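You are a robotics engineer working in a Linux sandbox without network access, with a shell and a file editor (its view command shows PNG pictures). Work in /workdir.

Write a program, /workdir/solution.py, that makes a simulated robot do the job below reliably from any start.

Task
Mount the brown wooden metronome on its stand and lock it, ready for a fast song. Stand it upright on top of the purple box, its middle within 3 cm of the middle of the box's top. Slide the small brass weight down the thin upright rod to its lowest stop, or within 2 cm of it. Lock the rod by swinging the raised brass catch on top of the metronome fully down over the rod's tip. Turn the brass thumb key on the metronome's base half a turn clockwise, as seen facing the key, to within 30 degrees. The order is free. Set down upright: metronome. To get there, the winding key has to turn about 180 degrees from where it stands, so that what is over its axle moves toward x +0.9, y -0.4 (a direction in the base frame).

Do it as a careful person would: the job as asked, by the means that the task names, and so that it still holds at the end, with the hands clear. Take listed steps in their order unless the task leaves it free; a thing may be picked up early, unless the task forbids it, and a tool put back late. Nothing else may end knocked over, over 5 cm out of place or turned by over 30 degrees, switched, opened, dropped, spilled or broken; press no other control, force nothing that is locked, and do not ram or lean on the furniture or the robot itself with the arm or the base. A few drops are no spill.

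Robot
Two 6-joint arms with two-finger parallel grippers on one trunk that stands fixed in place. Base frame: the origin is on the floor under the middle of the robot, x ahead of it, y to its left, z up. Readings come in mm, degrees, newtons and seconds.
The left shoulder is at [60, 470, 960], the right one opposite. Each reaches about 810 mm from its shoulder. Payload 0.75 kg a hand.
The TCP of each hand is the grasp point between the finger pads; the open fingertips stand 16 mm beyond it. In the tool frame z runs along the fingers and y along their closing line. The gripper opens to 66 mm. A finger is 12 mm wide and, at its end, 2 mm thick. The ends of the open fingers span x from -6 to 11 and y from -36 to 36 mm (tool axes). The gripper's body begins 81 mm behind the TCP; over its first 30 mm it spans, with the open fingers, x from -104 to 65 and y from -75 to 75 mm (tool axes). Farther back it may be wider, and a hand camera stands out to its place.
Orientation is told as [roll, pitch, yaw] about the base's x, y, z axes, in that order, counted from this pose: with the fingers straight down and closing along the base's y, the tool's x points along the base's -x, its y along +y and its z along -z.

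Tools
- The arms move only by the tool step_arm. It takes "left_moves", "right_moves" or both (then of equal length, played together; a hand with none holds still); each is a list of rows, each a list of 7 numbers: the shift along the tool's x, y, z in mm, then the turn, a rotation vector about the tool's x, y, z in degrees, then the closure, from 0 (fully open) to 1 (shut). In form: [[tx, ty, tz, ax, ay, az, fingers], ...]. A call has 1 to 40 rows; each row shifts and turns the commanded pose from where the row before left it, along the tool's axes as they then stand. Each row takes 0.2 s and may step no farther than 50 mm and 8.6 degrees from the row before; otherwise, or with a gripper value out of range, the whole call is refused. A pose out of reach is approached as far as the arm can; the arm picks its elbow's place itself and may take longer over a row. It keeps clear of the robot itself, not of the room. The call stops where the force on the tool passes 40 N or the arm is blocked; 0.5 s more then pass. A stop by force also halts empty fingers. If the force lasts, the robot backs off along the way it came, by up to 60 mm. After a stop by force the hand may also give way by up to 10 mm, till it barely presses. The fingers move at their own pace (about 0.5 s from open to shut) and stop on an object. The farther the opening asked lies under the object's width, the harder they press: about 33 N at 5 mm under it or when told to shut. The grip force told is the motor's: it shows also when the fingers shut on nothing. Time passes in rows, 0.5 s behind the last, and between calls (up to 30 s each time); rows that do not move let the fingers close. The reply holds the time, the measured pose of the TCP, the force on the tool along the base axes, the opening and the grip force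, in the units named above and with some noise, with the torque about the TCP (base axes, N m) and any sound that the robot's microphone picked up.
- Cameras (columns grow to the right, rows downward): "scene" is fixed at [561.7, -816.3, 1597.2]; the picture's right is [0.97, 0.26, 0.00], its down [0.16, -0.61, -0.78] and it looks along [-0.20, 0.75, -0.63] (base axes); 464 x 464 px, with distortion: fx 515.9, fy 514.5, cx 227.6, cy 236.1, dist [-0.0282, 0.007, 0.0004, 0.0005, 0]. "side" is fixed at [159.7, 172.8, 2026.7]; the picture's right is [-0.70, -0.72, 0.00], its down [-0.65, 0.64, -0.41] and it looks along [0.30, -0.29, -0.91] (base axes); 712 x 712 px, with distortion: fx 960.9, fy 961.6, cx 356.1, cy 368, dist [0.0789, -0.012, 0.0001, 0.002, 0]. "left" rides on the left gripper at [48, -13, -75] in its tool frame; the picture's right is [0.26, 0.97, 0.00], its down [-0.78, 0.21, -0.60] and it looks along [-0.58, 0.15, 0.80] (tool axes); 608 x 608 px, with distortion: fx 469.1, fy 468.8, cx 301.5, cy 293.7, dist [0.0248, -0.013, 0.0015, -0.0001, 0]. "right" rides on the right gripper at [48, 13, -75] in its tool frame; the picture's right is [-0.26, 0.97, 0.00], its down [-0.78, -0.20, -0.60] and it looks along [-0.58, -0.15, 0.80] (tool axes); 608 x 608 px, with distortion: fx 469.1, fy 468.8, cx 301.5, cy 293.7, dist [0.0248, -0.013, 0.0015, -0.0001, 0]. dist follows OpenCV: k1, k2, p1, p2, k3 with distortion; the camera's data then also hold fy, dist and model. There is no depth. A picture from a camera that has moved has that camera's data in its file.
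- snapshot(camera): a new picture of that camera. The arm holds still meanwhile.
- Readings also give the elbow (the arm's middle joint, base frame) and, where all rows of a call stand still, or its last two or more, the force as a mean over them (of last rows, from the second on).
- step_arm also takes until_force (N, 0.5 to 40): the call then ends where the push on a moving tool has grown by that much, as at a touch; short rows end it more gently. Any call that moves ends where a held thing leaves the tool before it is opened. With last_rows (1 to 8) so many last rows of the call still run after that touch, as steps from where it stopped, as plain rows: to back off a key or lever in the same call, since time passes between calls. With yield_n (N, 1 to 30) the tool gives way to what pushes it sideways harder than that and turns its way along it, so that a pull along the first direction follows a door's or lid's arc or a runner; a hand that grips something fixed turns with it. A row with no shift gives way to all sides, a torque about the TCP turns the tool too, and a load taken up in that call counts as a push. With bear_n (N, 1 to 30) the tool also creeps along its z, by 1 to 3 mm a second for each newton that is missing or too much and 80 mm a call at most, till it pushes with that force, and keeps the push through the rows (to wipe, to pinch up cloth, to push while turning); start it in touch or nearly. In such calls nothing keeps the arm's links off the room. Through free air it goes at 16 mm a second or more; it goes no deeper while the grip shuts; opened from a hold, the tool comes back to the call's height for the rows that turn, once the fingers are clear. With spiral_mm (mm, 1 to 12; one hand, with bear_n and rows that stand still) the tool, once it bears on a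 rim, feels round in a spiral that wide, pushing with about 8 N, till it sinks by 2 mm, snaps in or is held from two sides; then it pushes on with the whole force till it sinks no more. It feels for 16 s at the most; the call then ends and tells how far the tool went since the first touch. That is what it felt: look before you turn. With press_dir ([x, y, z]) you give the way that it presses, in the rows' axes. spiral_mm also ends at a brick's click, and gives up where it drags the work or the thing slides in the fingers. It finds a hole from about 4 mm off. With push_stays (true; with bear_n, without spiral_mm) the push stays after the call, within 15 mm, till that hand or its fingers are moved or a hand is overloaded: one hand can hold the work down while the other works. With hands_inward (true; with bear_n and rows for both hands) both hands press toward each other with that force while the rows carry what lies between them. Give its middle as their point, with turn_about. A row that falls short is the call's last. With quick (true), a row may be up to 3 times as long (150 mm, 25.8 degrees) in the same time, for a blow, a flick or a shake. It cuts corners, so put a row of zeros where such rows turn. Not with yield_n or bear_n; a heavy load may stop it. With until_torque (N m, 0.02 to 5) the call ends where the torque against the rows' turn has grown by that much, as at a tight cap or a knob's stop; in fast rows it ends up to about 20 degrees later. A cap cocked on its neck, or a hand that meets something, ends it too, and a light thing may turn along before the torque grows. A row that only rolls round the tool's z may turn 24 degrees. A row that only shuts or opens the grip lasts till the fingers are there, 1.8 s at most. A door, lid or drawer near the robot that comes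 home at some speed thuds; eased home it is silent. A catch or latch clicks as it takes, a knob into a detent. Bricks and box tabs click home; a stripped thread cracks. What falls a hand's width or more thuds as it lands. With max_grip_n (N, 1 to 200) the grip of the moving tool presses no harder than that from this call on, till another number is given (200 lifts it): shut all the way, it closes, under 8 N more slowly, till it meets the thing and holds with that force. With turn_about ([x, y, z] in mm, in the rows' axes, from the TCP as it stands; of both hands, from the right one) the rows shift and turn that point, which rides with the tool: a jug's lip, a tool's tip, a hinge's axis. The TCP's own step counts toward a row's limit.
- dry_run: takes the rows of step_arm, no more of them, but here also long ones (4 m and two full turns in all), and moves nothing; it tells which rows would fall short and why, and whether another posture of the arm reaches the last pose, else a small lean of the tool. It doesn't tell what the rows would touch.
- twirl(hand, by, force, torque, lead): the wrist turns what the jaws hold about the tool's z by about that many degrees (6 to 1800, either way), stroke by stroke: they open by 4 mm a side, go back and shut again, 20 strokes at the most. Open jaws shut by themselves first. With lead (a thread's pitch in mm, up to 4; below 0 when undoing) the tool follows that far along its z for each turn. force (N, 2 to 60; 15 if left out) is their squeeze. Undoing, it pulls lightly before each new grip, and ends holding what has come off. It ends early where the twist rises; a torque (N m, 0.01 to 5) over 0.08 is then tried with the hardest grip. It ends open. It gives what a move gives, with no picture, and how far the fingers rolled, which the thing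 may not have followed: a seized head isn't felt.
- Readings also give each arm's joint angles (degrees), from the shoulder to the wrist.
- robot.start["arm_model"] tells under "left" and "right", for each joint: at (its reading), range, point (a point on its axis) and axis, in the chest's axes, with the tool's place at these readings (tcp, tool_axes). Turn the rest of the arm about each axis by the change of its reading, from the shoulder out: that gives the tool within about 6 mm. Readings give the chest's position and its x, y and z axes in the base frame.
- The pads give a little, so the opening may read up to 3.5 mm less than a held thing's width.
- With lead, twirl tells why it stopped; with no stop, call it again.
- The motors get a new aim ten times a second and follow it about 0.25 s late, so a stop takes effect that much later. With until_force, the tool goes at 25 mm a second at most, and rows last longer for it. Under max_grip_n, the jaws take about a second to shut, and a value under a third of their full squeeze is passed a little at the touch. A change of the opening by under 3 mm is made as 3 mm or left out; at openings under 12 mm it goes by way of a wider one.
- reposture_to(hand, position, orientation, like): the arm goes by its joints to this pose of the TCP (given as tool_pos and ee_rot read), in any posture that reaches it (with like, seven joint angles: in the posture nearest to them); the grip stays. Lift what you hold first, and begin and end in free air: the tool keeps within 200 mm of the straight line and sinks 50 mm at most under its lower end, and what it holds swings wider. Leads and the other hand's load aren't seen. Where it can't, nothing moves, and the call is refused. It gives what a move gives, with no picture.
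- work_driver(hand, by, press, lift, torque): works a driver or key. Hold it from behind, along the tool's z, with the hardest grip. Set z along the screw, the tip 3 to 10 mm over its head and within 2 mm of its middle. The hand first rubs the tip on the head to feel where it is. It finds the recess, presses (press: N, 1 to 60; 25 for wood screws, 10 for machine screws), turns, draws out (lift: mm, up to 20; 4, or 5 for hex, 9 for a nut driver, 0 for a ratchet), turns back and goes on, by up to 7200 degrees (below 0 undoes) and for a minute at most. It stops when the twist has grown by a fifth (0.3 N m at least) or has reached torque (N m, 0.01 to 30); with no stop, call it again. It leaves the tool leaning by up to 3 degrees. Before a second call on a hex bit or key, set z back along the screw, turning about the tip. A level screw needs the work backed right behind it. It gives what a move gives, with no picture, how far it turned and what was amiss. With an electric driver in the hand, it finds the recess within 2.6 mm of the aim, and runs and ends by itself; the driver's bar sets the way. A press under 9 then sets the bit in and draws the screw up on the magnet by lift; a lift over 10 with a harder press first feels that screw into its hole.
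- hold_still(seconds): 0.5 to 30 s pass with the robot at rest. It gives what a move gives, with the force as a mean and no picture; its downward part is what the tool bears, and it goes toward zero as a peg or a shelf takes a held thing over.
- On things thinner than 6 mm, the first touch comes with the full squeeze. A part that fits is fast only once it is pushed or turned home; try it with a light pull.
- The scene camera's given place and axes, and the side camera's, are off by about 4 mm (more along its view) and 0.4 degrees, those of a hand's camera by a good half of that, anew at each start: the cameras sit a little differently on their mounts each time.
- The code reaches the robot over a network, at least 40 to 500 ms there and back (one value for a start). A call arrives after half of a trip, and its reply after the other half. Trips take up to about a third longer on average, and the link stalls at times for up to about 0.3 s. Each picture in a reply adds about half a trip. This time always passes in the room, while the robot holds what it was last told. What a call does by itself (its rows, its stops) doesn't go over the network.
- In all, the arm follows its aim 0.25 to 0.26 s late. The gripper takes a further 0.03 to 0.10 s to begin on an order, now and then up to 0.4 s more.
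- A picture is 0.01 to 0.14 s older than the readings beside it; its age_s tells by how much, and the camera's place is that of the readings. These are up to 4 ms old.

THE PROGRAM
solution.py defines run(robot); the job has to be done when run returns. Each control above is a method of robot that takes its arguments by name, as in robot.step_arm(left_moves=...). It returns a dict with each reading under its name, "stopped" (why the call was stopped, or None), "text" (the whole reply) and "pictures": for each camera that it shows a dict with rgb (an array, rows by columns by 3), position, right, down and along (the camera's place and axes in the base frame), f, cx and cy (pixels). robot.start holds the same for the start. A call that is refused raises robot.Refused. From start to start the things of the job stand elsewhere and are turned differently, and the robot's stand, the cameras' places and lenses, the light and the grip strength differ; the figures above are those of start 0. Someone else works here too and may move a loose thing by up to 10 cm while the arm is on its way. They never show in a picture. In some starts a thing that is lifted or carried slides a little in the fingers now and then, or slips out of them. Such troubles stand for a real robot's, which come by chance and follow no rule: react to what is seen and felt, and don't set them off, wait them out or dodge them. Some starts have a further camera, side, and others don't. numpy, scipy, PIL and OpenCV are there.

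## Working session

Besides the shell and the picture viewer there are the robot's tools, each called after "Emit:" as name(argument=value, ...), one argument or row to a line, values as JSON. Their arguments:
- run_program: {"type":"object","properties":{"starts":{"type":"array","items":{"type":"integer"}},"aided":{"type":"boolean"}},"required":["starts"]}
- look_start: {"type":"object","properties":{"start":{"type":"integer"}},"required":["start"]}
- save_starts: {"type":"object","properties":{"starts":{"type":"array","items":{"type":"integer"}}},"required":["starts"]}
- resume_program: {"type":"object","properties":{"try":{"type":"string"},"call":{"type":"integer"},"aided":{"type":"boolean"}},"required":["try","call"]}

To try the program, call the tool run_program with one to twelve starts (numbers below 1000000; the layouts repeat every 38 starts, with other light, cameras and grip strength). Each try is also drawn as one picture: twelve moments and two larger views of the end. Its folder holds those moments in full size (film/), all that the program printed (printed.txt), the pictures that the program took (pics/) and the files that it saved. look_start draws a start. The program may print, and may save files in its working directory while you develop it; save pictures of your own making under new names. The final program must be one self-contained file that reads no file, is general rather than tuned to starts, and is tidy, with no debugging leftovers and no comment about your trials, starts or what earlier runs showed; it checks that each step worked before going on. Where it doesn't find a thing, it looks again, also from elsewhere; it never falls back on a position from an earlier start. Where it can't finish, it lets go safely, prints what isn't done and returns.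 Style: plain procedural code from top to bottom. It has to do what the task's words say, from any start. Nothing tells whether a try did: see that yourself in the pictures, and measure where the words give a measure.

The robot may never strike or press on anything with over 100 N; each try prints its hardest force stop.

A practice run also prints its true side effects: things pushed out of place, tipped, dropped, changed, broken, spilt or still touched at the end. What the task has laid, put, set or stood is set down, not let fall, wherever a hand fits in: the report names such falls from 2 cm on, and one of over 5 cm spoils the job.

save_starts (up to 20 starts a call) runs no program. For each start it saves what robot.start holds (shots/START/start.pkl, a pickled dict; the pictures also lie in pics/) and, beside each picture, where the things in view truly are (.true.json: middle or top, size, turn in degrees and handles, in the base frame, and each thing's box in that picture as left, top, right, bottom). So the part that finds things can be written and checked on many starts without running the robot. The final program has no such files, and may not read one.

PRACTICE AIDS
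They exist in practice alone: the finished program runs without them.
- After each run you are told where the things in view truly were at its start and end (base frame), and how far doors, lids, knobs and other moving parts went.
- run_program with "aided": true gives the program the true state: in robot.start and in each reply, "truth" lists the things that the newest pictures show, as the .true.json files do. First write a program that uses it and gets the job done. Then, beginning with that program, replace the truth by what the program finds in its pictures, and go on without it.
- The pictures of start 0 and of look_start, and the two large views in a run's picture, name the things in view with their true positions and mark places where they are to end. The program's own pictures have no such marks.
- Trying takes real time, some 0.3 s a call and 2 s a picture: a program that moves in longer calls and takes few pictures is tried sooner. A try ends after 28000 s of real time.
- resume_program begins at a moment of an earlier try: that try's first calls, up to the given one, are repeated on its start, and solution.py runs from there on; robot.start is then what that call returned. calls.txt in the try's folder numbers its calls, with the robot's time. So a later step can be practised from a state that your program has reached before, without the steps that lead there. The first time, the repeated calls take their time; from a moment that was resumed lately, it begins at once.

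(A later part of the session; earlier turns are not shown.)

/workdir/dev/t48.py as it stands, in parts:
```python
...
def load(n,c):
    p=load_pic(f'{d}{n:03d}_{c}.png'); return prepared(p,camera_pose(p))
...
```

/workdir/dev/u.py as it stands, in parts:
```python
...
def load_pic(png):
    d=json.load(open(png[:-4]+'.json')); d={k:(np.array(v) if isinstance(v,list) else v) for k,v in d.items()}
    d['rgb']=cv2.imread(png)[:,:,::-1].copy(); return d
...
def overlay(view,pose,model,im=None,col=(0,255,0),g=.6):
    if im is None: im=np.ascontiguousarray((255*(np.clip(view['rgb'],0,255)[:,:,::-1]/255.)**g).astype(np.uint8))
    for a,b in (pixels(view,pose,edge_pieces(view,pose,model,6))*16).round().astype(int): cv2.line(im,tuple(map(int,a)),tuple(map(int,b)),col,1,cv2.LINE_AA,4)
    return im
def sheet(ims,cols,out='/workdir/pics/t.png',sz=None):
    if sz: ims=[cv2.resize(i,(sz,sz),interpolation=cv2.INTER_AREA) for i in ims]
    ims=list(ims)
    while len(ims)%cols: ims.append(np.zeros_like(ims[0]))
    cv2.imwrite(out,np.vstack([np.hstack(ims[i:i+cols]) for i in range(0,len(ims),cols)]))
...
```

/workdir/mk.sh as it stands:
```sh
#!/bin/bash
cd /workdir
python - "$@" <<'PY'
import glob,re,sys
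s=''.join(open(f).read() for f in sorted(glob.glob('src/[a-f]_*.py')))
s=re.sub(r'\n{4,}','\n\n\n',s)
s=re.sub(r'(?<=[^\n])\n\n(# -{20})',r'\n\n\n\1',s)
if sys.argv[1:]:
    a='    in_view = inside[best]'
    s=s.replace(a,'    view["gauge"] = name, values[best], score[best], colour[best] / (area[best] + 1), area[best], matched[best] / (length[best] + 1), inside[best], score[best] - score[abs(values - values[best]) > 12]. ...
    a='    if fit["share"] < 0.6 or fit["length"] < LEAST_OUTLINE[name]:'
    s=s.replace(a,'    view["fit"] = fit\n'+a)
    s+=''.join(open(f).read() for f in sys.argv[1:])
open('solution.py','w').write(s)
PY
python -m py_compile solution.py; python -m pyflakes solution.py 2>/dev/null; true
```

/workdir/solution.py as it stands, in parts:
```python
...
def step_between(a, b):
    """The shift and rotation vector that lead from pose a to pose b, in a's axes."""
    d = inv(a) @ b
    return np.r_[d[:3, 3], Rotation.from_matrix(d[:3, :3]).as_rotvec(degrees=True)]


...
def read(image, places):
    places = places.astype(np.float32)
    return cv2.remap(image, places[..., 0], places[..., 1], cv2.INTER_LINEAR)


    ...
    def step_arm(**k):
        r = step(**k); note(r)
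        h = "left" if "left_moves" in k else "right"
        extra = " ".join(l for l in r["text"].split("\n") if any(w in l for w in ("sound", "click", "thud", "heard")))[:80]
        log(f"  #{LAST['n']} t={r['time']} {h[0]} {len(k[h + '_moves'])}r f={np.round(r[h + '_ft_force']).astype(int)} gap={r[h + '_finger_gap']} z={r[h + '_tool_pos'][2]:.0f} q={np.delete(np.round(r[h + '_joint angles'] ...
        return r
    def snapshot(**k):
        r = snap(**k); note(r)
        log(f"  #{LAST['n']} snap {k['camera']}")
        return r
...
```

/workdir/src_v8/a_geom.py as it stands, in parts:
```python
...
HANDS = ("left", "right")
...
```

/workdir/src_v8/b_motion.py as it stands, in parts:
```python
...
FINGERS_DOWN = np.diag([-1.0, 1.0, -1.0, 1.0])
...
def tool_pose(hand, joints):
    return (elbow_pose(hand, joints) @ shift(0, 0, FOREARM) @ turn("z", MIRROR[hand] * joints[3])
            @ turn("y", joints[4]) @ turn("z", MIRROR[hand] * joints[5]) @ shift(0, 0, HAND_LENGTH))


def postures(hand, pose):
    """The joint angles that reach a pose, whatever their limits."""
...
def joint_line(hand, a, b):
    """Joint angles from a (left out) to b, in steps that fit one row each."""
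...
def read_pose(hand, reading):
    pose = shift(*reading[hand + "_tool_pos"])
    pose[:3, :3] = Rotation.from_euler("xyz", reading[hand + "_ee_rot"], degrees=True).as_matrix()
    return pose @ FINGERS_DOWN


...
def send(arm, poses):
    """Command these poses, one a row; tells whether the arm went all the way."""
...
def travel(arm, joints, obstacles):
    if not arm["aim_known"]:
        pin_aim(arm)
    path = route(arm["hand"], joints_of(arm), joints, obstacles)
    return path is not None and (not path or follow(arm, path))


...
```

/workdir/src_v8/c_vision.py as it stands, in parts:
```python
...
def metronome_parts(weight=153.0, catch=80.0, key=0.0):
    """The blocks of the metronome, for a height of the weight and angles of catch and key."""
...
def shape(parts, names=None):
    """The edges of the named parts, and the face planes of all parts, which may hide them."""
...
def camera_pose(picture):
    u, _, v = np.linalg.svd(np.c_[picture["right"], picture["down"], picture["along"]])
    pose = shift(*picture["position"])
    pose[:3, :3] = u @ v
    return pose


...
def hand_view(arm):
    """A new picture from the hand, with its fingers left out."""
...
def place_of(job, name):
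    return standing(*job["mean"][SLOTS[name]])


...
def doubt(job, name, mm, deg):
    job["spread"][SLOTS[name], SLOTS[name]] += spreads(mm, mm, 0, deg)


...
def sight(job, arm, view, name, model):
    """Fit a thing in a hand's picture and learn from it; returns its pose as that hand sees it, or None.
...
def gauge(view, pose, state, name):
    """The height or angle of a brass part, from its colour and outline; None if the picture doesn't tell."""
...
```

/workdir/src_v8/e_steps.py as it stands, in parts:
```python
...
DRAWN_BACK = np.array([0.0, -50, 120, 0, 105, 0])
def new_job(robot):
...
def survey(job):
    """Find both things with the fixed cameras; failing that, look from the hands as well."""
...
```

```bash
cd /workdir && grep -A14 "PLAN catch" runs/045_start145/log.txt | grep -v snap | cut -c1-170 | head -40; cat > dev/t55.py <<'EOF'
exec(open('u.py').read())
M=pickle.load(open('/workdir/runs/049_start280/moves.pkl','rb'))
a=[m for m in M if m['n']==15][0]['aim']; P=[m for m in M if m['n']==16][0]['poses']
rows=[]
for p in P:
    rows.append([round(float(v),3) for v in step_between(a,p)]+[1-5/66]); a=p
open('/workdir/solution.py','w').write(f'''
ROWS={rows!r}
def run(robot):
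    for i in range(0,len(ROWS),2):
        r=robot.step_arm(right_moves=ROWS[i:i+2])
        r=robot.snapshot(camera="right")
        T={{t["name"]:t for t in r["truth"]}}
        print(i,r.get("right_tool_pos"),[(k[-5:],T[k].get("now"),T[k].get("tilt")) for k in T if k in ("metronome","metronome catch")])
''')
EOF
cd dev && python t55.py
```

```text
PLAN catch:l40@-180(0.8) | M [505 -20 993] y25 t0 B [550 382] w=45.0 c=80.0 k=-0.0
  #6 t=13.6 l 13r f=[-6  7 -2] gap=66.0 z=1083 q=[ 45 -18 118   2  30  -3] | M [505 -20 993] y25 t0 B [550 382] w=45.0 c=80.0 k=-0.0 p=0.0  
sight #7 0.79/571 change [-11.9   1.4 -12.9   1.5   0.3  -3.2] off [-0.6 -0.4 -0.4 -1.  -0.7  1. ] at [464.  45. 880.  41.]
  #8 t=16.8 l 7r f=[-8 10 -8] gap=66.0 z=1109 q=[ 45  -7 102   7  38  -8] | M [505 -20 993] y25 t0 B [550 382] w=45.0 c=80.0 k=-0.0 p=0.0  
sight #9 0.69/507 change [-0.4  1.3  1.9  0.1 -0.1  0.2] off [-0.6 -0.1 -0.4 -0.8 -1.2  0.8] at [464.  44. 880.  41.]
gauge catch 72.0 true 80.0 [  72.      0.24    0.42 2852.      0.53    1.      0.04]
  #10 t=19.7 l 2r f=[-9  8 -7] gap=4.5 z=1109 q=[ 45  -7 102   7  38  -8] | M [505 -20 993] y25 t0 B [550 382] w=45.0 c=80.0 k=-0.0 p=0.0  
  #11 t=21.8 l 7r f=[ -9  10 -10] gap=4.5 z=1164 q=[46 -2 86  5 48 -6] | M [505 -20 993] y25 t0 B [550 382] w=45.0 c=80.0 k=-0.0 p=0.0  
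  #12 t=24.0 l 8r f=[-12  14 -13] gap=4.5 z=1163 q=[46 13 66  3 53 -4] | M [505 -20 993] y25 t0 B [550 382] w=45.0 c=80.0 k=-0.0 p=0.0  
  #13 t=29.5 l 24r f=[ 14 -14   6] gap=4.5 z=1111 q=[46 19 67  4 45 -5] | M [505 -20 993] y25 t0 B [550 382] w=45.0 c=80.0 k=-0.0 p=0.0  
  #14 t=34.2 l 20r f=[  8 -11   7] gap=4.5 z=1117 q=[ 45  -8 101   5  38  -7] | M [505 -20 993] y25 t0 B [550 382] w=45.0 c=80.0 k=-0.0 p=0.0  
  #15 t=36.9 l 2r f=[-2  2 -2] gap=66.0 z=1117 q=[ 45  -8 101   6  38  -7] | M [505 -20 993] y25 t0 B [550 382] w=45.0 c=80.0 k=-0.0 p=0.0  
--
PLAN catch:r20@-45(0.8) | M [505 -20 993] y25 t0 B [550 382] w=45.0 c=80.0 k=-0.0 p=0.0
  #20 t=53.2 r 24r f=[-13  -7   0] gap=66.0 z=1039 q=[  20    4  115   90   46 -112] | M [505 -20 993] y25 t0 B [550 382] w=45.0 c=80.0 k=-0.0 p=0.0  
sight #21 0.83/1802 change [ 4.5  5.3  9.4  0.8 -0.9  0.4] off [-0.2  0.   0.4 -1.1 -0.4  0.4] at [514. -28. 880.  25.]
  #22 t=57.2 r 8r f=[-15  -8  -3] gap=66.0 z=1109 q=[ 28   8  97  78  41 -91] | M [505 -20 993] y25 t0 B [550 382] w=45.0 c=80.0 k=-0.0 p=0.0  
sight #23 0.73/1252 change [-1.   1.1 -2.7  0.1 -0.   0.3] off [-0.2 -0.3  0.3 -1.8 -0.8  1.3] at [514. -29. 880.  25.]
gauge catch 80.0 true 80.0 [  80.      0.34    0.45 3892.      0.62    1.      0.37]
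  #24 t=62.2 r 2r f=[-3 -3  1] gap=5.1 z=1110 q=[ 28   8  97  78  41 -91] | M [505 -20 993] y25 t0 B [550 382] w=45.0 c=80.0 k=-0.0 p=0.0  
  #25 t=64.2 r 7r f=[-17  -8  -8] gap=5.1 z=1170 q=[ 29  10  82  64  44 -72] | M [505 -20 993] y25 t0 B [550 382] w=45.0 c=80.0 k=-0.0 p=0.0  
  #26 t=66.3 r 7r f=[-18 -14  -8] gap=5.1 z=1167 q=[ 34  21  66  57  43 -62] | M [505 -20 993] y25 t0 B [550 382] w=45.0 c=80.0 k=-0.0 p=0.0  
  #27 t=71.8 r 24r f=[ 7  6 11] gap=5.1 z=1124 q=[ 30  20  76  71  41 -80] | M [505 -20 993] y25 t0 B [550 382] w=45.0 c=-0.0 k=0.0 p=0.1  heard: click
  #28 t=75.5 r 15r f=[17  9  1] gap=5.1 z=1106 q=[ 27   8  97  78  42 -91] | M [505 -20 993] y25 t0 B [550 382] w=45.0 c=-0.0 k=0.0 p=0.1  
  #29 t=77.0 r 2r f=[12  8 -2] gap=65.7 z=1105 q=[ 27   8  97  78  42 -91] | M [505 -20 993] y25 t0 B [550 382] w=45.0 c=-0.0 k=0.0 p=0.1  
```

Emit:
resume_program(
  try="049_start280",
  call=15,
  aided=true,
)

```text
start 280: the program ran to its end; ended at 46 s after 24 calls; force stops 0; side effects: metronome is still touched; picture: runs/050_start280/film.png
truly, at the start (base frame, mm): metronome middle [557.0, -126.0, 993.0], turned 42.0 degrees; pedal box middle [485.0, 183.0, 912.0], turned 140.0 degrees; metronome weight middle [576.0, -147.0, 1033.0], slid to 45.0 (shut 0.0, open 90.0); metronome catch middle [568.0, -138.0, 1119.0], turned to 80.0 degrees (shut 0.0, open 80.0); winding key middle [617.0, -155.0, 910.0], turned to -0.0 degrees (shut 0.0, open 360.0); metronome pendulum middle [575.0, -146.0, 1018.0], turned to 0.0 degrees (shut -28.0, open 28.0)
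truly, at the end (base frame, mm): metronome middle [564.0, -134.0, 996.0], turned 42.0 degrees; pedal box middle [485.0, 183.0, 912.0], turned 140.0 degrees; metronome weight middle [586.0, -158.0, 1034.0], slid to 45.0 (shut 0.0, open 90.0); metronome catch middle [584.0, -155.0, 1121.0], turned to 79.1 degrees (shut 0.0, open 80.0); winding key middle [619.0, -158.0, 908.0], turned to 0.0 degrees (shut 0.0, open 360.0); metronome pendulum middle [584.0, -156.0, 1020.0], turned to 0.0 degrees (shut -28.0, open 28.0); ink pad middle [920.0, -80.0, 888.0], turned 0.0 degrees
truly, parts that move: metronome weight slides from 0 (shut) to 90 (open) mm: 45 at the start, 45 to 45 on the way, 45 at the end; metronome catch turns from 0 (shut) to 80 (open) degrees: 80 at the start, 74.9 to 80 on the way, 79.1 at the end; winding key turns from 0 (shut) to 360 (open) degrees: -0 at the start, -0 to -0 on the way, 0 at the end; metronome pendulum turns from -28 (shut) to 28 (open) degrees: 0 at the start, 0 to 0 on the way, 0 at the end
0 None [('onome', None, 0), ('catch', 80.0, None)]
2 None [('onome', None, 0), ('catch', 80.0, None)]
4 None [('onome', None, 0), ('catch', 80.0, None)]
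6 None [('onome', None, 0), ('catch', 80.0, None)]
8 None [('onome', None, 0), ('catch', 80.0, None)]
10 None [('onome', None, 0), ('catch', 75.0, None)]
12 None [('onome', None, 2), ('catch', 74.9, None)]
14 None [('onome', None, 3), ('catch', 78.1, None)]
16 None [('onome', None, 4), ('catch', 78.7, None)]
18 None [('onome', None, 5), ('catch', 78.9, None)]
20 None [('onome', None, 5), ('catch', 79.0, None)]
22 None [('onome', None, 5), ('catch', 79.0, None)]
```

```bash
cd /workdir/dev && cat > t56.py <<'EOF'
exec(open('u.py').read())
fs=sorted(glob.glob('/workdir/runs/050_start280/pics/*right.png')); print([f[-13:] for f in fs])
ims=[(255*(cv2.imread(f)[0:420,100:520]/255.)**.55).astype(np.uint8) for f in fs[-9:]]
sheet(ims,3,sz=440)
EOF
python t56.py
```

```text
['022_right.png', '024_right.png', '027_right.png', '029_right.png', '031_right.png', '033_right.png', '035_right.png', '038_right.png', '040_right.png', '042_right.png', '044_right.png', '046_right.png']
```

View /workdir/pics/t.png

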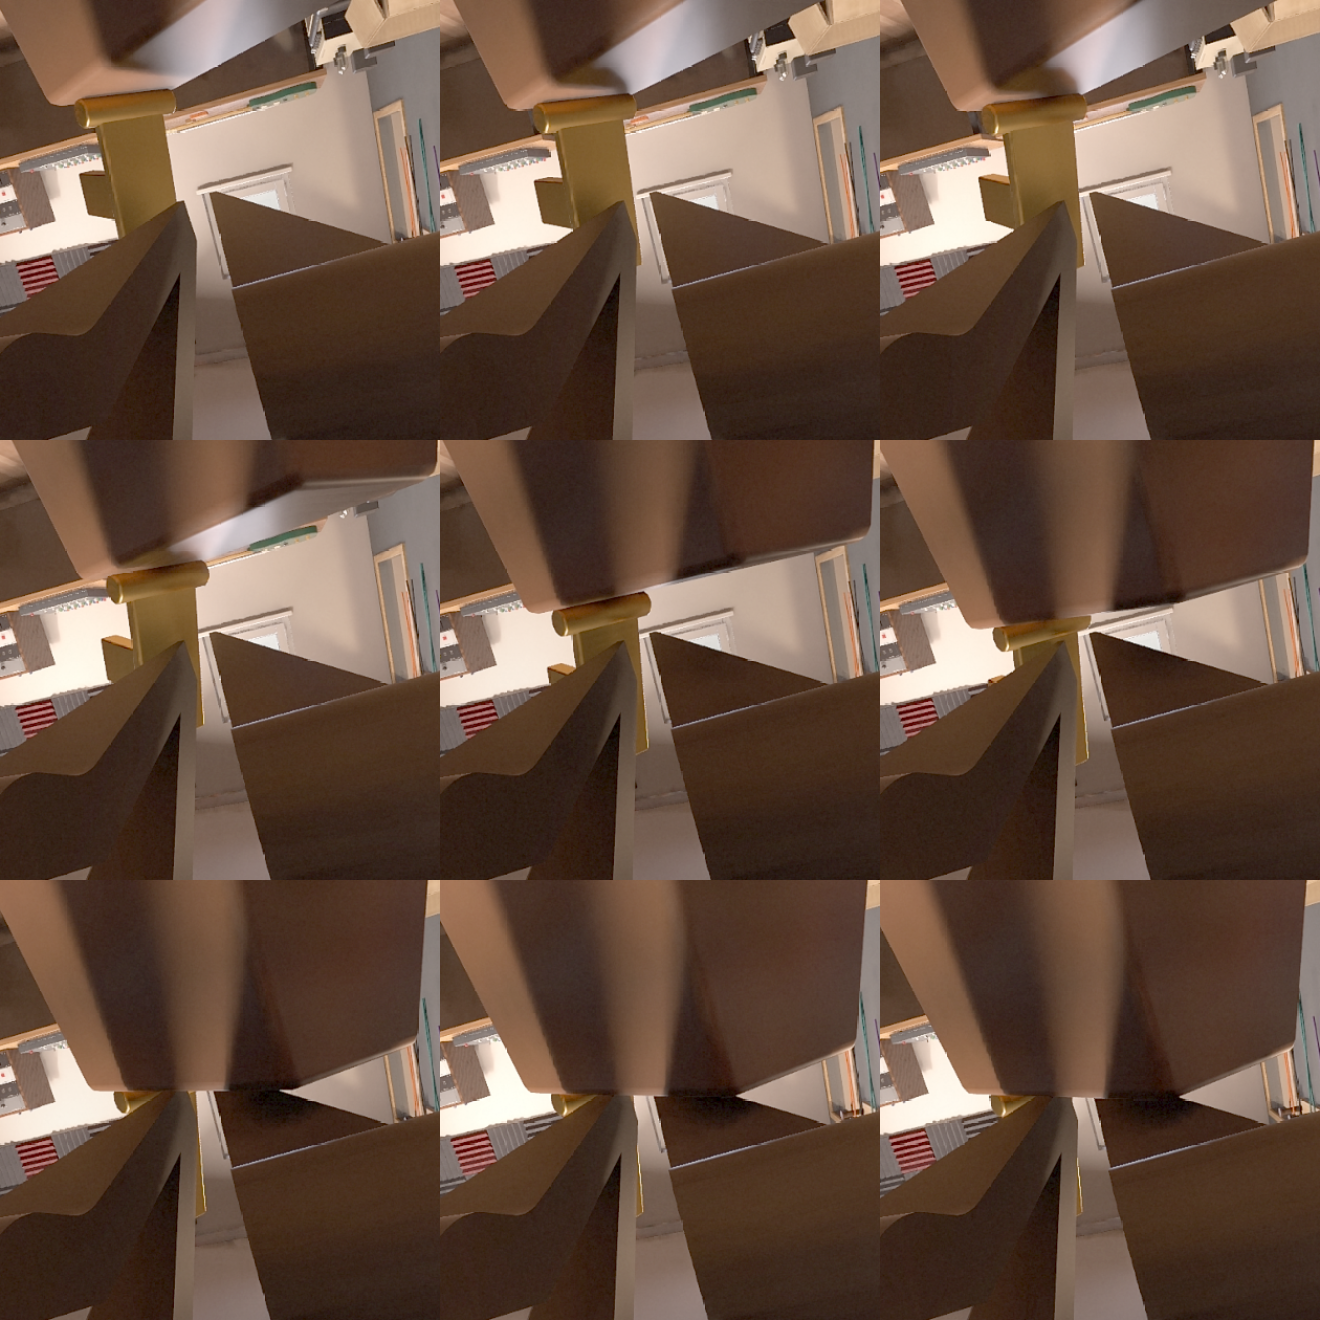

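```bash
cd /workdir && ./mk.sh && cd dev && cat > t57.py <<'EOF'
exec(open('u.py').read())
np.set_printoptions(suppress=True, linewidth=200, precision=1)
D='/workdir/runs/048_start280/pics/'
st=pickle.load(open(sorted(glob.glob('/workdir/shots/*/start.pkl'))[0],'rb'))
P={n:load_pic(D+f'000_{n}.png') for n in ('left','right','scene','side')}
class R: pass
robot=R(); robot.start=dict(st,pictures=P)
S=pickle.load(open('/workdir/runs/049_start280/sights.pkl','rb'))
for h in HANDS:
    told=inv(read_pose(h,st))@camera_pose(st['pictures'][h])
    pose=camera_pose(P[h])@inv(told)
    robot.start[h+'_tool_pos']=pose[:3,3]; robot.start[h+'_ee_rot']=Rotation.from_matrix((pose@inv(FINGERS_DOWN))[:3,:3]).as_euler('xyz',degrees=True)
    print(h,pose[:3,3])
queue=[]
robot.snapshot=lambda camera:{'pictures':{camera:load_pic(D+queue.pop(0)+f'_{camera}.png')}}
job=new_job(robot); arm=job['arms']['right']
def park(job,hand):
    job['arms'][hand]['read']=DRAWN_BACK-job['arms'][hand]['offsets']; return True
queue+=['006','007']; print(survey(job),job['mean'])
ims=[]
def at(n,near,*names):
    pic=load_pic(D+n+'_right.png'); pose=camera_pose(pic)@inv(arm['told mount'])
    arm['read']=min(postures('right',pose),key=lambda q:abs(q-near).sum())
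    queue.append(n); view=hand_view(arm); model=shape(metronome_parts(**job['parts']))
    im=overlay(view,place_of(job,'metronome'),model,col=(0,0,255))
    met=sight(job,arm,view,'metronome',model)
    print(n,arm['read'],met is not None,arm['offsets'],job['mean'][12:16],np.sqrt(job['spread'].diagonal()[6:16]),arm['camera']['share'],[gauge(view,met,job['parts'],k) for k in names if met is not None])
    ims.append(overlay(view,met,model,im) if met is not None else im)
q=np.array([64,14,88,-76,62,97])
at('010',q); at('012',q,'catch'); doubt(job,'metronome',3,2); job['parts']['catch']=27.; at('025',q,'catch')
queue+=['029','030']; print(survey(job),job['mean'])
at('033',np.array([28,4,143,-22,-60,13]))
queue+=['035','036']; print(survey(job),job['mean'])
at('039',DRAWN_BACK)
sheet(ims,3,sz=500)
EOF
python t57.py
```

```text
left [ 300.8  469.7 1157.6]
right [ 300.  -471.  1158.2]
True [   0.     0.     0.     0.     0.     0.     0.     0.     0.     0.     0.     0.   554.7 -126.8  880.    42.3  482.   183.2  880.   140.3   -1.2   -4.4    0.4    1.4]
010 [ 70.3  12.2 103.4 -77.9  66.4 110.1] True [-1.   0.5  1.2  1.6  1.5 -1.4] [ 553.  -123.8  880.    41.3] [0.6 0.8 1.  1.2 1.  1.3 4.1 4.9 0.7 1. ] 0.9364031579114888 []
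012 [ 63.9  13.   89.1 -75.6  62.   96.8] True [-1.3 -0.3  0.8  2.6  0.7 -3. ] [ 553.4 -122.9  880.    41.7] [0.5 0.7 1.  0.9 0.9 0.9 3.8 4.6 0.7 0.8] 0.9364031579114888 [80.0]
025 [ 64.6  13.9  89.2 -76.8  63.2  99. ] True [-1.3 -0.3  0.9  2.5  0.6 -3. ] [ 554.3 -122.8  880.    41.4] [0.5 0.6 0.9 0.8 0.8 0.8 4.2 4.7 0.7 1. ] 0.9364031579114888 [80.0]
True [   0.     0.     0.     0.     0.     0.    -1.3   -0.3    0.9    2.5    0.6   -3.   554.  -124.1  880.    42.3  481.4  185.9  880.   140.3   -0.6   -7.5    1.    -0.9]
033 [ 17.9 -16.  134.6   5.9   1.2 -11.3] False [-1.3 -0.3  0.9  2.5  0.6 -3. ] [ 554.  -124.1  880.    42.3] [0.5 0.6 0.9 0.8 0.8 0.8 4.7 5.  0.7 2. ] 0.9364031579114888 []
True [   0.     0.     0.     0.     0.     0.    -1.3   -0.3    0.9    2.5    0.6   -3.   554.  -124.1  880.    42.2  481.4  185.9  880.   140.3   -0.6   -7.5    1.    -0.8]
039 [ 20.   -8.5  71.3 -31.7 125.8  18.8] False [-1.3 -0.3  0.9  2.5  0.6 -3. ] [ 554.  -124.1  880.    42.2] [0.5 0.6 0.9 0.8 0.8 0.8 4.7 4.9 0.7 2. ] 0.9364031579114888 []
```

View /workdir/pics/t.png

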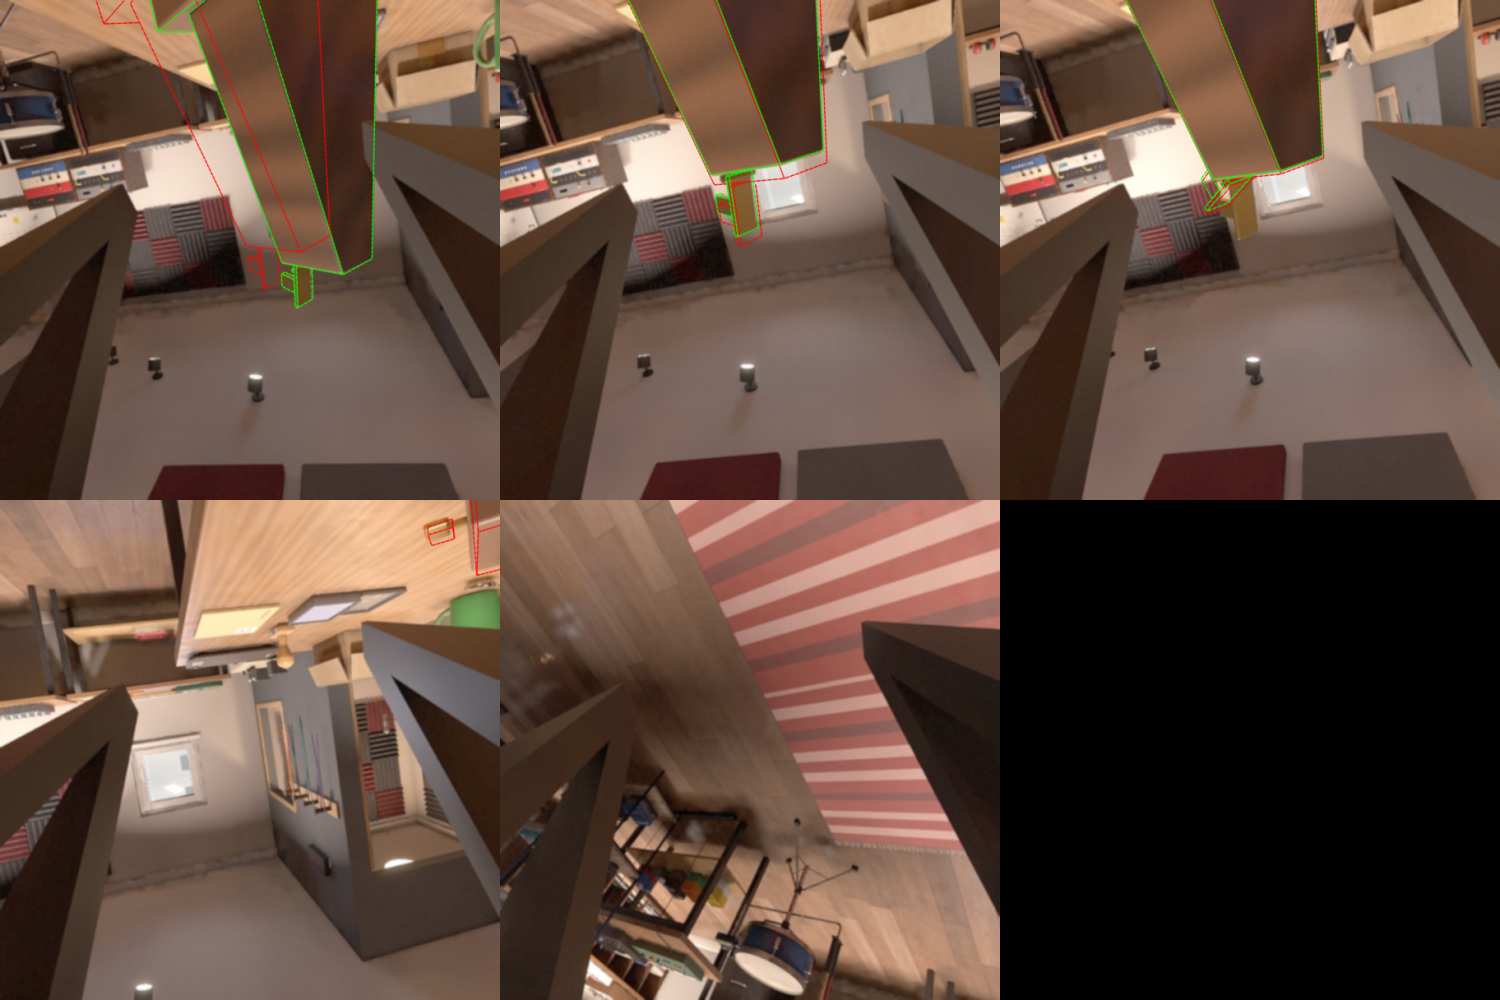

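```bash
cd /workdir && cat > solution.py <<'EOF'
def run(robot):
    print(robot.start["stopped"])
    print(robot.start["text"])
    print([k for k in robot.start])
    r = robot.step_arm(right_moves=[[0,0,0,0,0,0,0]]*3)
    print(r["stopped"], r["text"])
EOF
```

```text
(no output)
```

Emit:
resume_program(
  try="048_start280",
  call=24,
)

```text
start 280: the program ran to its end; ended at 69 s after 1 calls; force stops 0; side effects: none; picture: runs/051_start280/film.png
truly, at the start (base frame, mm): metronome middle [557.0, -126.0, 993.0], turned 42.0 degrees; pedal box middle [485.0, 183.0, 912.0], turned 140.0 degrees; metronome weight middle [576.0, -147.0, 1033.0], slid to 45.0 (shut 0.0, open 90.0); metronome catch middle [568.0, -138.0, 1119.0], turned to 80.0 degrees (shut 0.0, open 80.0); winding key middle [617.0, -155.0, 910.0], turned to -0.0 degrees (shut 0.0, open 360.0); metronome pendulum middle [575.0, -146.0, 1018.0], turned to 0.0 degrees (shut -28.0, open 28.0)
truly, at the end (base frame, mm): metronome middle [557.0, -126.0, 993.0], turned 42.0 degrees; pedal box middle [485.0, 183.0, 912.0], turned 140.0 degrees; metronome weight middle [576.0, -147.0, 1033.0], slid to 45.0 (shut 0.0, open 90.0); metronome catch middle [568.0, -138.0, 1119.0], turned to 79.5 degrees (shut 0.0, open 80.0); winding key middle [617.0, -156.0, 910.0], turned to -0.0 degrees (shut 0.0, open 360.0); metronome pendulum middle [575.0, -146.0, 1018.0], turned to 0.0 degrees (shut -28.0, open 28.0)
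truly, parts that move: metronome weight slides from 0 (shut) to 90 (open) mm: 45 at the start, 45 to 45 on the way, 45 at the end; metronome catch turns from 0 (shut) to 80 (open) degrees: 80 at the start, 79.3 to 80 on the way, 79.5 at the end; winding key turns from 0 (shut) to 360 (open) degrees: -0 at the start, -0 to -0 on the way, -0 at the end; metronome pendulum turns from -28 (shut) to 28 (open) degrees: 0 at the start, 0 to 0 on the way, 0 at the end
None
time: 67.4
left_tool_pos: [167.5, 469.7, 1101.8]
left_ee_rot: [0.0, -5.2, 0.2]
left_ft_force: [1.1, -0.1, 0.9]
left_torque: [0.0, -0.02, 0.01]
left_finger_gap: 66.0
left_grip_force: 0.1
left_joint angles: [0.4, -50.2, 0.0, 120.1, -0.1, 104.9, 0.5]
left_elbow: [-132.0, 470.8, 1198.0]
right_tool_pos: [453.4, -342.1, 1023.1]
right_ee_rot: [-9.6, -59.9, 28.9]
right_ft_force: [0.8, 1.4, 7.8]
right_torque: [-0.11, 0.43, -0.07]
right_finger_gap: 65.5
right_grip_force: 0.1
right_joint angles: [18.1, -15.7, 0.0, 134.1, -7.4, 1.2, 1.9]
right_elbow: [36.9, -477.2, 1265.1]
right hand out of reach, approached as far as the arm can: row 13 (row 13: the arm can't take that pose from this posture; short by 22.0 mm and 6.0 degrees)
right joints allow a turn about the tool's z of: [280.0, -240.0]
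chest position: [0.1, 0.0, 959.9]
chest axes: [[1.0, 0.0, 0.0], [0.0, 1.0, 0.0], [0.0, 0.0, 1.0]]
['stopped', 'text', 'time', 'left_tool_pos', 'left_ee_rot', 'left_ft_force', 'left_torque', 'left_finger_gap', 'left_grip_force', 'left_joint angles', 'left_elbow', 'right_tool_pos', 'right_ee_rot', 'right_ft_force', 'right_torque', 'right_finger_gap', 'right_grip_force', 'right_joint angles', 'right_elbow', 'right hand out of reach, approached as far as the arm can', "right joints allow a turn about the tool's z of", 'chest position', 'chest axes', 'pictures', 'arm_model']
None time: 68.6
left_tool_pos: [167.5, 469.7, 1101.8]
left_ee_rot: [0.0, -5.3, 0.2]
left_ft_force: [1.2, 0.1, 0.1]
left_mean force: [0.88, -0.21, 0.61]
left_torque: [-0.01, 0.01, -0.01]
left_finger_gap: 66.0
left_grip_force: 0.1
left_joint angles: [0.4, -50.2, 0.0, 120.1, -0.1, 104.9, 0.5]
left_elbow: [-132.0, 470.8, 1198.0]
right_tool_pos: [453.4, -342.2, 1022.8]
right_ee_rot: [-9.2, -60.0, 28.5]
right_ft_force: [1.3, 0.8, 7.4]
right_mean force: [0.42, 0.98, 7.92]
right_torque: [-0.1, 0.44, -0.04]
right_finger_gap: 65.5
right_grip_force: 0.1
right_joint angles: [18.1, -15.6, 0.0, 134.2, -7.7, 1.1, 2.4]
right_elbow: [38.2, -477.0, 1264.9]
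right joints allow a turn about the tool's z of: [280.0, -240.0]
chest position: [0.1, 0.0, 959.9]
chest axes: [[1.0, 0.0, 0.0], [0.0, 1.0, 0.0], [0.0, 0.0, 1.0]]
```

```bash
cd /workdir && ./mk.sh && cd dev && cat > t58.py <<'EOF'
exec(open('u.py').read())
np.set_printoptions(suppress=True, linewidth=200, precision=1)
rows=[];cross=0
for f in sorted(glob.glob('/workdir/runs/0*/moves.pkl')):
    try: M=pickle.load(open(f,'rb'))
    except Exception as e: continue
    for m in M:
        if not m.get('ok'): continue
        d=step_between(tool_pose(m['hand'],m['read']),m['aim'])
        cross+= m['read'][4]*m['before'][4]<0
        rows.append((norm(d[:3]),norm(d[3:]),f.split('/')[3],m['n'],m['who'][-3:],m['load'],m['before'],m['read']))
print(len(rows),'crossings',cross)
a=np.array([r[:2] for r in rows]); print(np.percentile(a,[50,90,99,99.9,100],axis=0))
for r in sorted(rows,key=lambda r:-r[0])[:8]: print(round(r[0]),round(r[1],1),*r[2:6])
print()
for r in sorted(rows,key=lambda r:-r[1])[:8]: print(round(r[0]),round(r[1],1),*r[2:])
EOF
python t58.py
```

```text
7228 crossings 325
[[  9.3   1.2]
 [ 25.7   2.8]
 [ 51.4   5. ]
 [ 83.3   7. ]
 [433.8  80.7]]
434 70.0 039_start256 99 ['park', 'travel', 'follow'] 0.0
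392 80.7 012_start46 96 ['park', 'travel', 'follow'] 0.0
89 7.4 013_start85 29 ['rise', 'glide', 'follow'] 5.0
89 7.5 013_start85 63 ['rise', 'glide', 'follow'] 5.0
85 7.2 013_start85 97 ['rise', 'glide', 'follow'] 5.0
84 6.9 013_start85 28 ['rise', 'glide', 'follow'] 5.0
84 7.0 013_start85 62 ['rise', 'glide', 'follow'] 5.0
84 7.0 013_start85 96 ['rise', 'glide', 'follow'] 5.0

392 80.7 012_start46 96 ['park', 'travel', 'follow'] 0.0 [ 36.4  13.5 101.9 -64.  -29.2  54.9] [ 28.7   6.5 100.1 -68.3  -1.1  60.8]
434 70.0 039_start256 99 ['park', 'travel', 'follow'] 0.0 [ 43.6  12.6 103.2  68.2 -32.7 -54.5] [ 33.   -2.6 107.3  57.   -0.6 -45.1]
82 9.1 013_start88 71 ['press', 'glide', 'follow'] 5.0 [ 72.   33.3  69.1 -92.1  72.  106.3] [ 72.1  33.4  70.4 -94.4  72.7 110.8]
89 7.5 013_start85 63 ['rise', 'glide', 'follow'] 5.0 [ 70.4  38.2  66.1  53.3 -21.4 -51.9] [ 70.4  38.1  65.4  56.1 -20.7 -54.9]
89 7.4 013_start85 29 ['rise', 'glide', 'follow'] 5.0 [ 71.9  40.1  62.9  60.1 -23.9 -58.5] [ 71.8  40.   62.2  62.1 -23.2 -61. ]
68 7.3 013_start109 67 ['press', 'glide', 'follow'] 5.0 [ 28.   32.6  63.9 -82.1 -64.1  79. ] [ 28.1  32.5  64.3 -82.  -64.   78.6]
85 7.2 013_start85 97 ['rise', 'glide', 'follow'] 5.0 [ 67.8  34.1  65.8  93.4 -12.6 -91.9] [ 68.   34.   64.6  98.9 -13.1 -97.7]
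81 7.1 013_start85 130 ['rise', 'glide', 'follow'] 5.0 [ 66.8  32.9  68.6  81.6 -12.5 -79.8] [ 66.8  32.8  67.9  88.3 -12.5 -86.8]
```

```bash
cd /workdir/dev && cat > t59.py <<'EOF'
exec(open('u.py').read())
np.set_printoptions(suppress=True, linewidth=200, precision=1)
out=[]
for f in sorted(glob.glob('/workdir/runs/0*/moves.pkl')):
    try: M=pickle.load(open(f,'rb'))
    except Exception as e: continue
    for m in M:
        if not m.get('ok') or 'poses' not in m: continue
        q=m['before']; Q=[]
        for p in m['poses']:
            c=postures(m['hand'],p)
            if not c: break
            q=min(c,key=lambda c:abs(c-q).sum()); Q.append(q)
        if not Q: continue
        Q=np.array(Q)
        if Q[:,4].min()<0<Q[:,4].max():
            d=step_between(tool_pose(m['hand'],m['read']),m['aim']); i=abs(Q[:,4]).argmin()
            out.append((abs(Q[i,4]),norm(d[3:])>20,f.split('/')[3],m['n'],Q[max(0,i-2):i+3],m['read']))
out.sort(key=lambda o:o[0]); print(len(out))
print([(round(o[0],2),'F') if o[1] else round(o[0],2) for o in out[:70]])
for o in out:
    if o[1]: print(o[2:4]);print(o[4],o[5])
EOF
python t59.py | sed 's/np.float64//g'; sed -n '/#9[6-9] /,+12p' /workdir/runs/039_start256/log.txt | cut -c1-130 | head -20
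```

```text
327
[(0.0), (0.0), (0.01), (0.02), (0.03), (0.03), (0.03), (0.04), (0.05), (0.05), (0.06), (0.07), (0.08), (0.09), (0.1), (0.11), (0.11), (0.11), (0.12), (0.13), (0.13), (0.14), (0.15), (0.17), (0.18), (0.18), (0.21), (0.24), (0.24), (0.25), (0.26), (0.27), (0.28), (0.28), (0.29), (0.29), (0.29), (0.31), (0.31), (0.31), (0.32), (0.32), (0.34), (0.35), (0.35), (0.36), (0.36), (0.36), (0.36), (0.36), (0.36), (0.38), (0.39), (0.39), (0.41), (0.42), (0.44), ((0.45), 'F'), (0.45), (0.47), (0.49), (0.5), (0.5), (0.51), (0.52), (0.54), (0.55), (0.55), (0.55), (0.56)]
('039_start256', 99)
[[ 37.    1.3 105.8  58.9 -13.3 -46.2]
 [ 34.9  -1.6 106.6  55.9  -6.9 -43.6]
 [ 32.7  -4.6 107.4  52.9  -0.4 -41. ]
 [ 30.6  -7.5 108.2  49.8   6.  -38.4]
 [ 28.5 -10.4 109.1  46.8  12.4 -35.7]] [ 33.   -2.6 107.3  57.   -0.6 -45.1]
('012_start46', 96)
[[ 31.6   7.2  99.8 -55.9 -10.8  47.7]
 [ 30.1   5.8  99.3 -53.2  -4.8  45.4]
 [ 28.5   4.4  98.8 -50.5   1.2  43.1]
 [ 27.    2.9  98.4 -47.9   7.1  40.7]
 [ 25.5   1.5  97.9 -45.2  13.1  38.4]] [ 28.7   6.5 100.1 -68.3  -1.1  60.8]
  #96 t=202.8 l 7r f=[-15  11  -2] gap=65.8 z=1098 q=[ 40  21  85  83 -26 -72] | M [ 676   81 1057] y-109 t0 B [677  83] w=-0.0 c=
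  #97 snap left
sight #97 0.83/1754 change [-0.7  0.5 -0.7 -0.  -0.   0.3] off [ 1.3  0.5 -0.4 -4.3  2.4 -0.6] at [ 674.   84.  945. -107.]
gauge catch 0.0 true 0.0 [   0.      0.54    0.71 3467.      0.64    1.      0.38]
  #98 t=208.4 l 6r f=[ 15 -12  -1] gap=65.8 z=1072 q=[ 44  13 103  68 -33 -55] | M [ 676   81 1057] y-109 t0 B [677  83] w=-0.0 c=
  #99 t=210.4 l 22r f=[ 15 -10  -2] gap=65.8 z=1136 q=[ 33  -2 107  62  -1 -50] | M [ 676   81 1057] y-109 t0 B [677  83] w=-0.0 c
END | M [ 676   81 1057] y-109 t0 B [677  83] w=-0.0 c=-0.0 k=179.4 p=0.4
```

```bash
cd /workdir && cat > dev/short.py <<'EOF'

def run(robot):
    job = new_job(robot); arm = job["arms"]["right"]
    def say(tag):
        r = arm["reading"]
        print(tag, r["stopped"], [l[:230] for l in r["text"].split("\n") if "reach" in l or "short" in l], "q", arm["read"].round(1), "dev", step_between(read_pose("right", r), arm["aim"]).round(1))
    home = np.array([0., -10, 90, 0, 100, 0])
    for over in (121, 123, 124, 126, 130, 140):
        arm["aim_known"] = False
        travel(arm, home, [])
        top = home.copy(); top[4] = over
        send(arm, [tool_pose("right", q) for q in joint_line("right", home, top) + joint_line("right", top, home)])
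        say(over)
        send(arm, [arm["aim"]] * 2); say("  still")
EOF
./mk.sh dev/short.py
```

```text
(no output)
```

Emit:
run_program(
  starts=[280],
  aided=true,
)

```text
start 280: the program ran to its end; ended at 30 s after 24 calls; force stops 0; side effects: none; picture: runs/052_start280/film.png
truly, at the start (base frame, mm): metronome middle [557.0, -126.0, 993.0], turned 42.0 degrees; pedal box middle [485.0, 183.0, 912.0], turned 140.0 degrees; metronome weight middle [576.0, -147.0, 1033.0], slid to 45.0 (shut 0.0, open 90.0); metronome catch middle [568.0, -138.0, 1119.0], turned to 80.0 degrees (shut 0.0, open 80.0); winding key middle [617.0, -155.0, 910.0], turned to -0.0 degrees (shut 0.0, open 360.0); metronome pendulum middle [575.0, -146.0, 1018.0], turned to 0.0 degrees (shut -28.0, open 28.0)
truly, at the end (base frame, mm): metronome middle [557.0, -126.0, 993.0], turned 42.0 degrees; pedal box middle [485.0, 183.0, 912.0], turned 140.0 degrees; metronome weight middle [576.0, -147.0, 1033.0], slid to 45.0 (shut 0.0, open 90.0); metronome catch middle [568.0, -138.0, 1119.0], turned to 80.0 degrees (shut 0.0, open 80.0); winding key middle [617.0, -155.0, 910.0], turned to -0.0 degrees (shut 0.0, open 360.0)
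truly, parts that move: metronome weight slides from 0 (shut) to 90 (open) mm: 45 at the start, 45 to 45 on the way, 45 at the end; metronome catch turns from 0 (shut) to 80 (open) degrees: 80 at the start, 80 to 80 on the way, 80 at the end; winding key turns from 0 (shut) to 360 (open) degrees: -0 at the start, -0 to -0 on the way, -0 at the end; metronome pendulum turns from -28 (shut) to 28 (open) degrees: 0 at the start, 0 to 0 on the way, 0 at the end
121 None [] q [ 3.000e-01 -1.000e+01  9.040e+01 -1.000e-01  1.005e+02  4.000e-01] dev [-2.8 -1.3 -2.5 -0.1 -1.  -0.1]
  still None [] q [ 3.000e-01 -9.900e+00  9.040e+01 -1.000e-01  1.003e+02  4.000e-01] dev [-1.9 -1.4 -2.5 -0.1 -0.8 -0.1]
123 None [] q [ 1.000e-01 -1.000e+01  9.010e+01 -1.000e-01  1.009e+02  2.000e-01] dev [-3.4 -0.1 -1.  -0.1 -1.1 -0.1]
  still None [] q [ 1.000e-01 -1.000e+01  9.010e+01 -1.000e-01  1.007e+02  1.000e-01] dev [-2.7  0.  -1.  -0.1 -0.9 -0.1]
124 None [] q [-1.000e-01 -9.900e+00  9.030e+01 -0.000e+00  1.004e+02 -2.000e-01] dev [-1.9  0.3 -2.1 -0.  -0.8  0.1]
  still None [] q [-1.000e-01 -9.900e+00  9.040e+01 -0.000e+00  1.002e+02 -2.000e-01] dev [-1.2  0.5 -2.3 -0.  -0.6  0.1]
126 None [] q [-2.000e-01 -9.800e+00  9.020e+01 -2.000e-01  1.008e+02 -1.000e-01] dev [-2.5  1.6 -2.2 -0.2 -1.2 -0.1]
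  still None [] q [-1.000e-01 -9.800e+00  9.020e+01 -1.000e-01  1.005e+02 -1.000e-01] dev [-1.7  1.1 -2.1 -0.1 -0.9 -0.1]
130 None ['right hand out of reach, approached as far as the arm can: row 6 (row 6: joint 5 at its end (1 is at the shoulder); short by 15.0 mm and 4.0 degrees)'] q [-2.000e-01 -9.600e+00  8.980e+01  1.000e-01  1.253e+02  1.000e-01] dev [-83.8   0.5 -19.4   0.1 -25.5  -0.2]
  still None [] q [-2.000e-01 -9.600e+00  8.980e+01  1.000e-01  1.254e+02  1.000e-01] dev [-83.9   0.5 -19.7   0.1 -25.6  -0.2]
140 None ['right hand out of reach, approached as far as the arm can: row 4 (row 4: joint 5 at its end (1 is at the shoulder); short by 5.0 mm and 1.0 degrees)'] q [ 1.000e-01 -9.800e+00  8.980e+01  3.000e-01  1.251e+02  2.000e-01] dev [-83.8  -1.  -18.9   0.2 -25.2  -0. ]
  still None [] q [  0.2  -9.8  89.8   0.2 125.4   0.4] dev [-84.7  -1.2 -19.2   0.  -25.5  -0.1]
```

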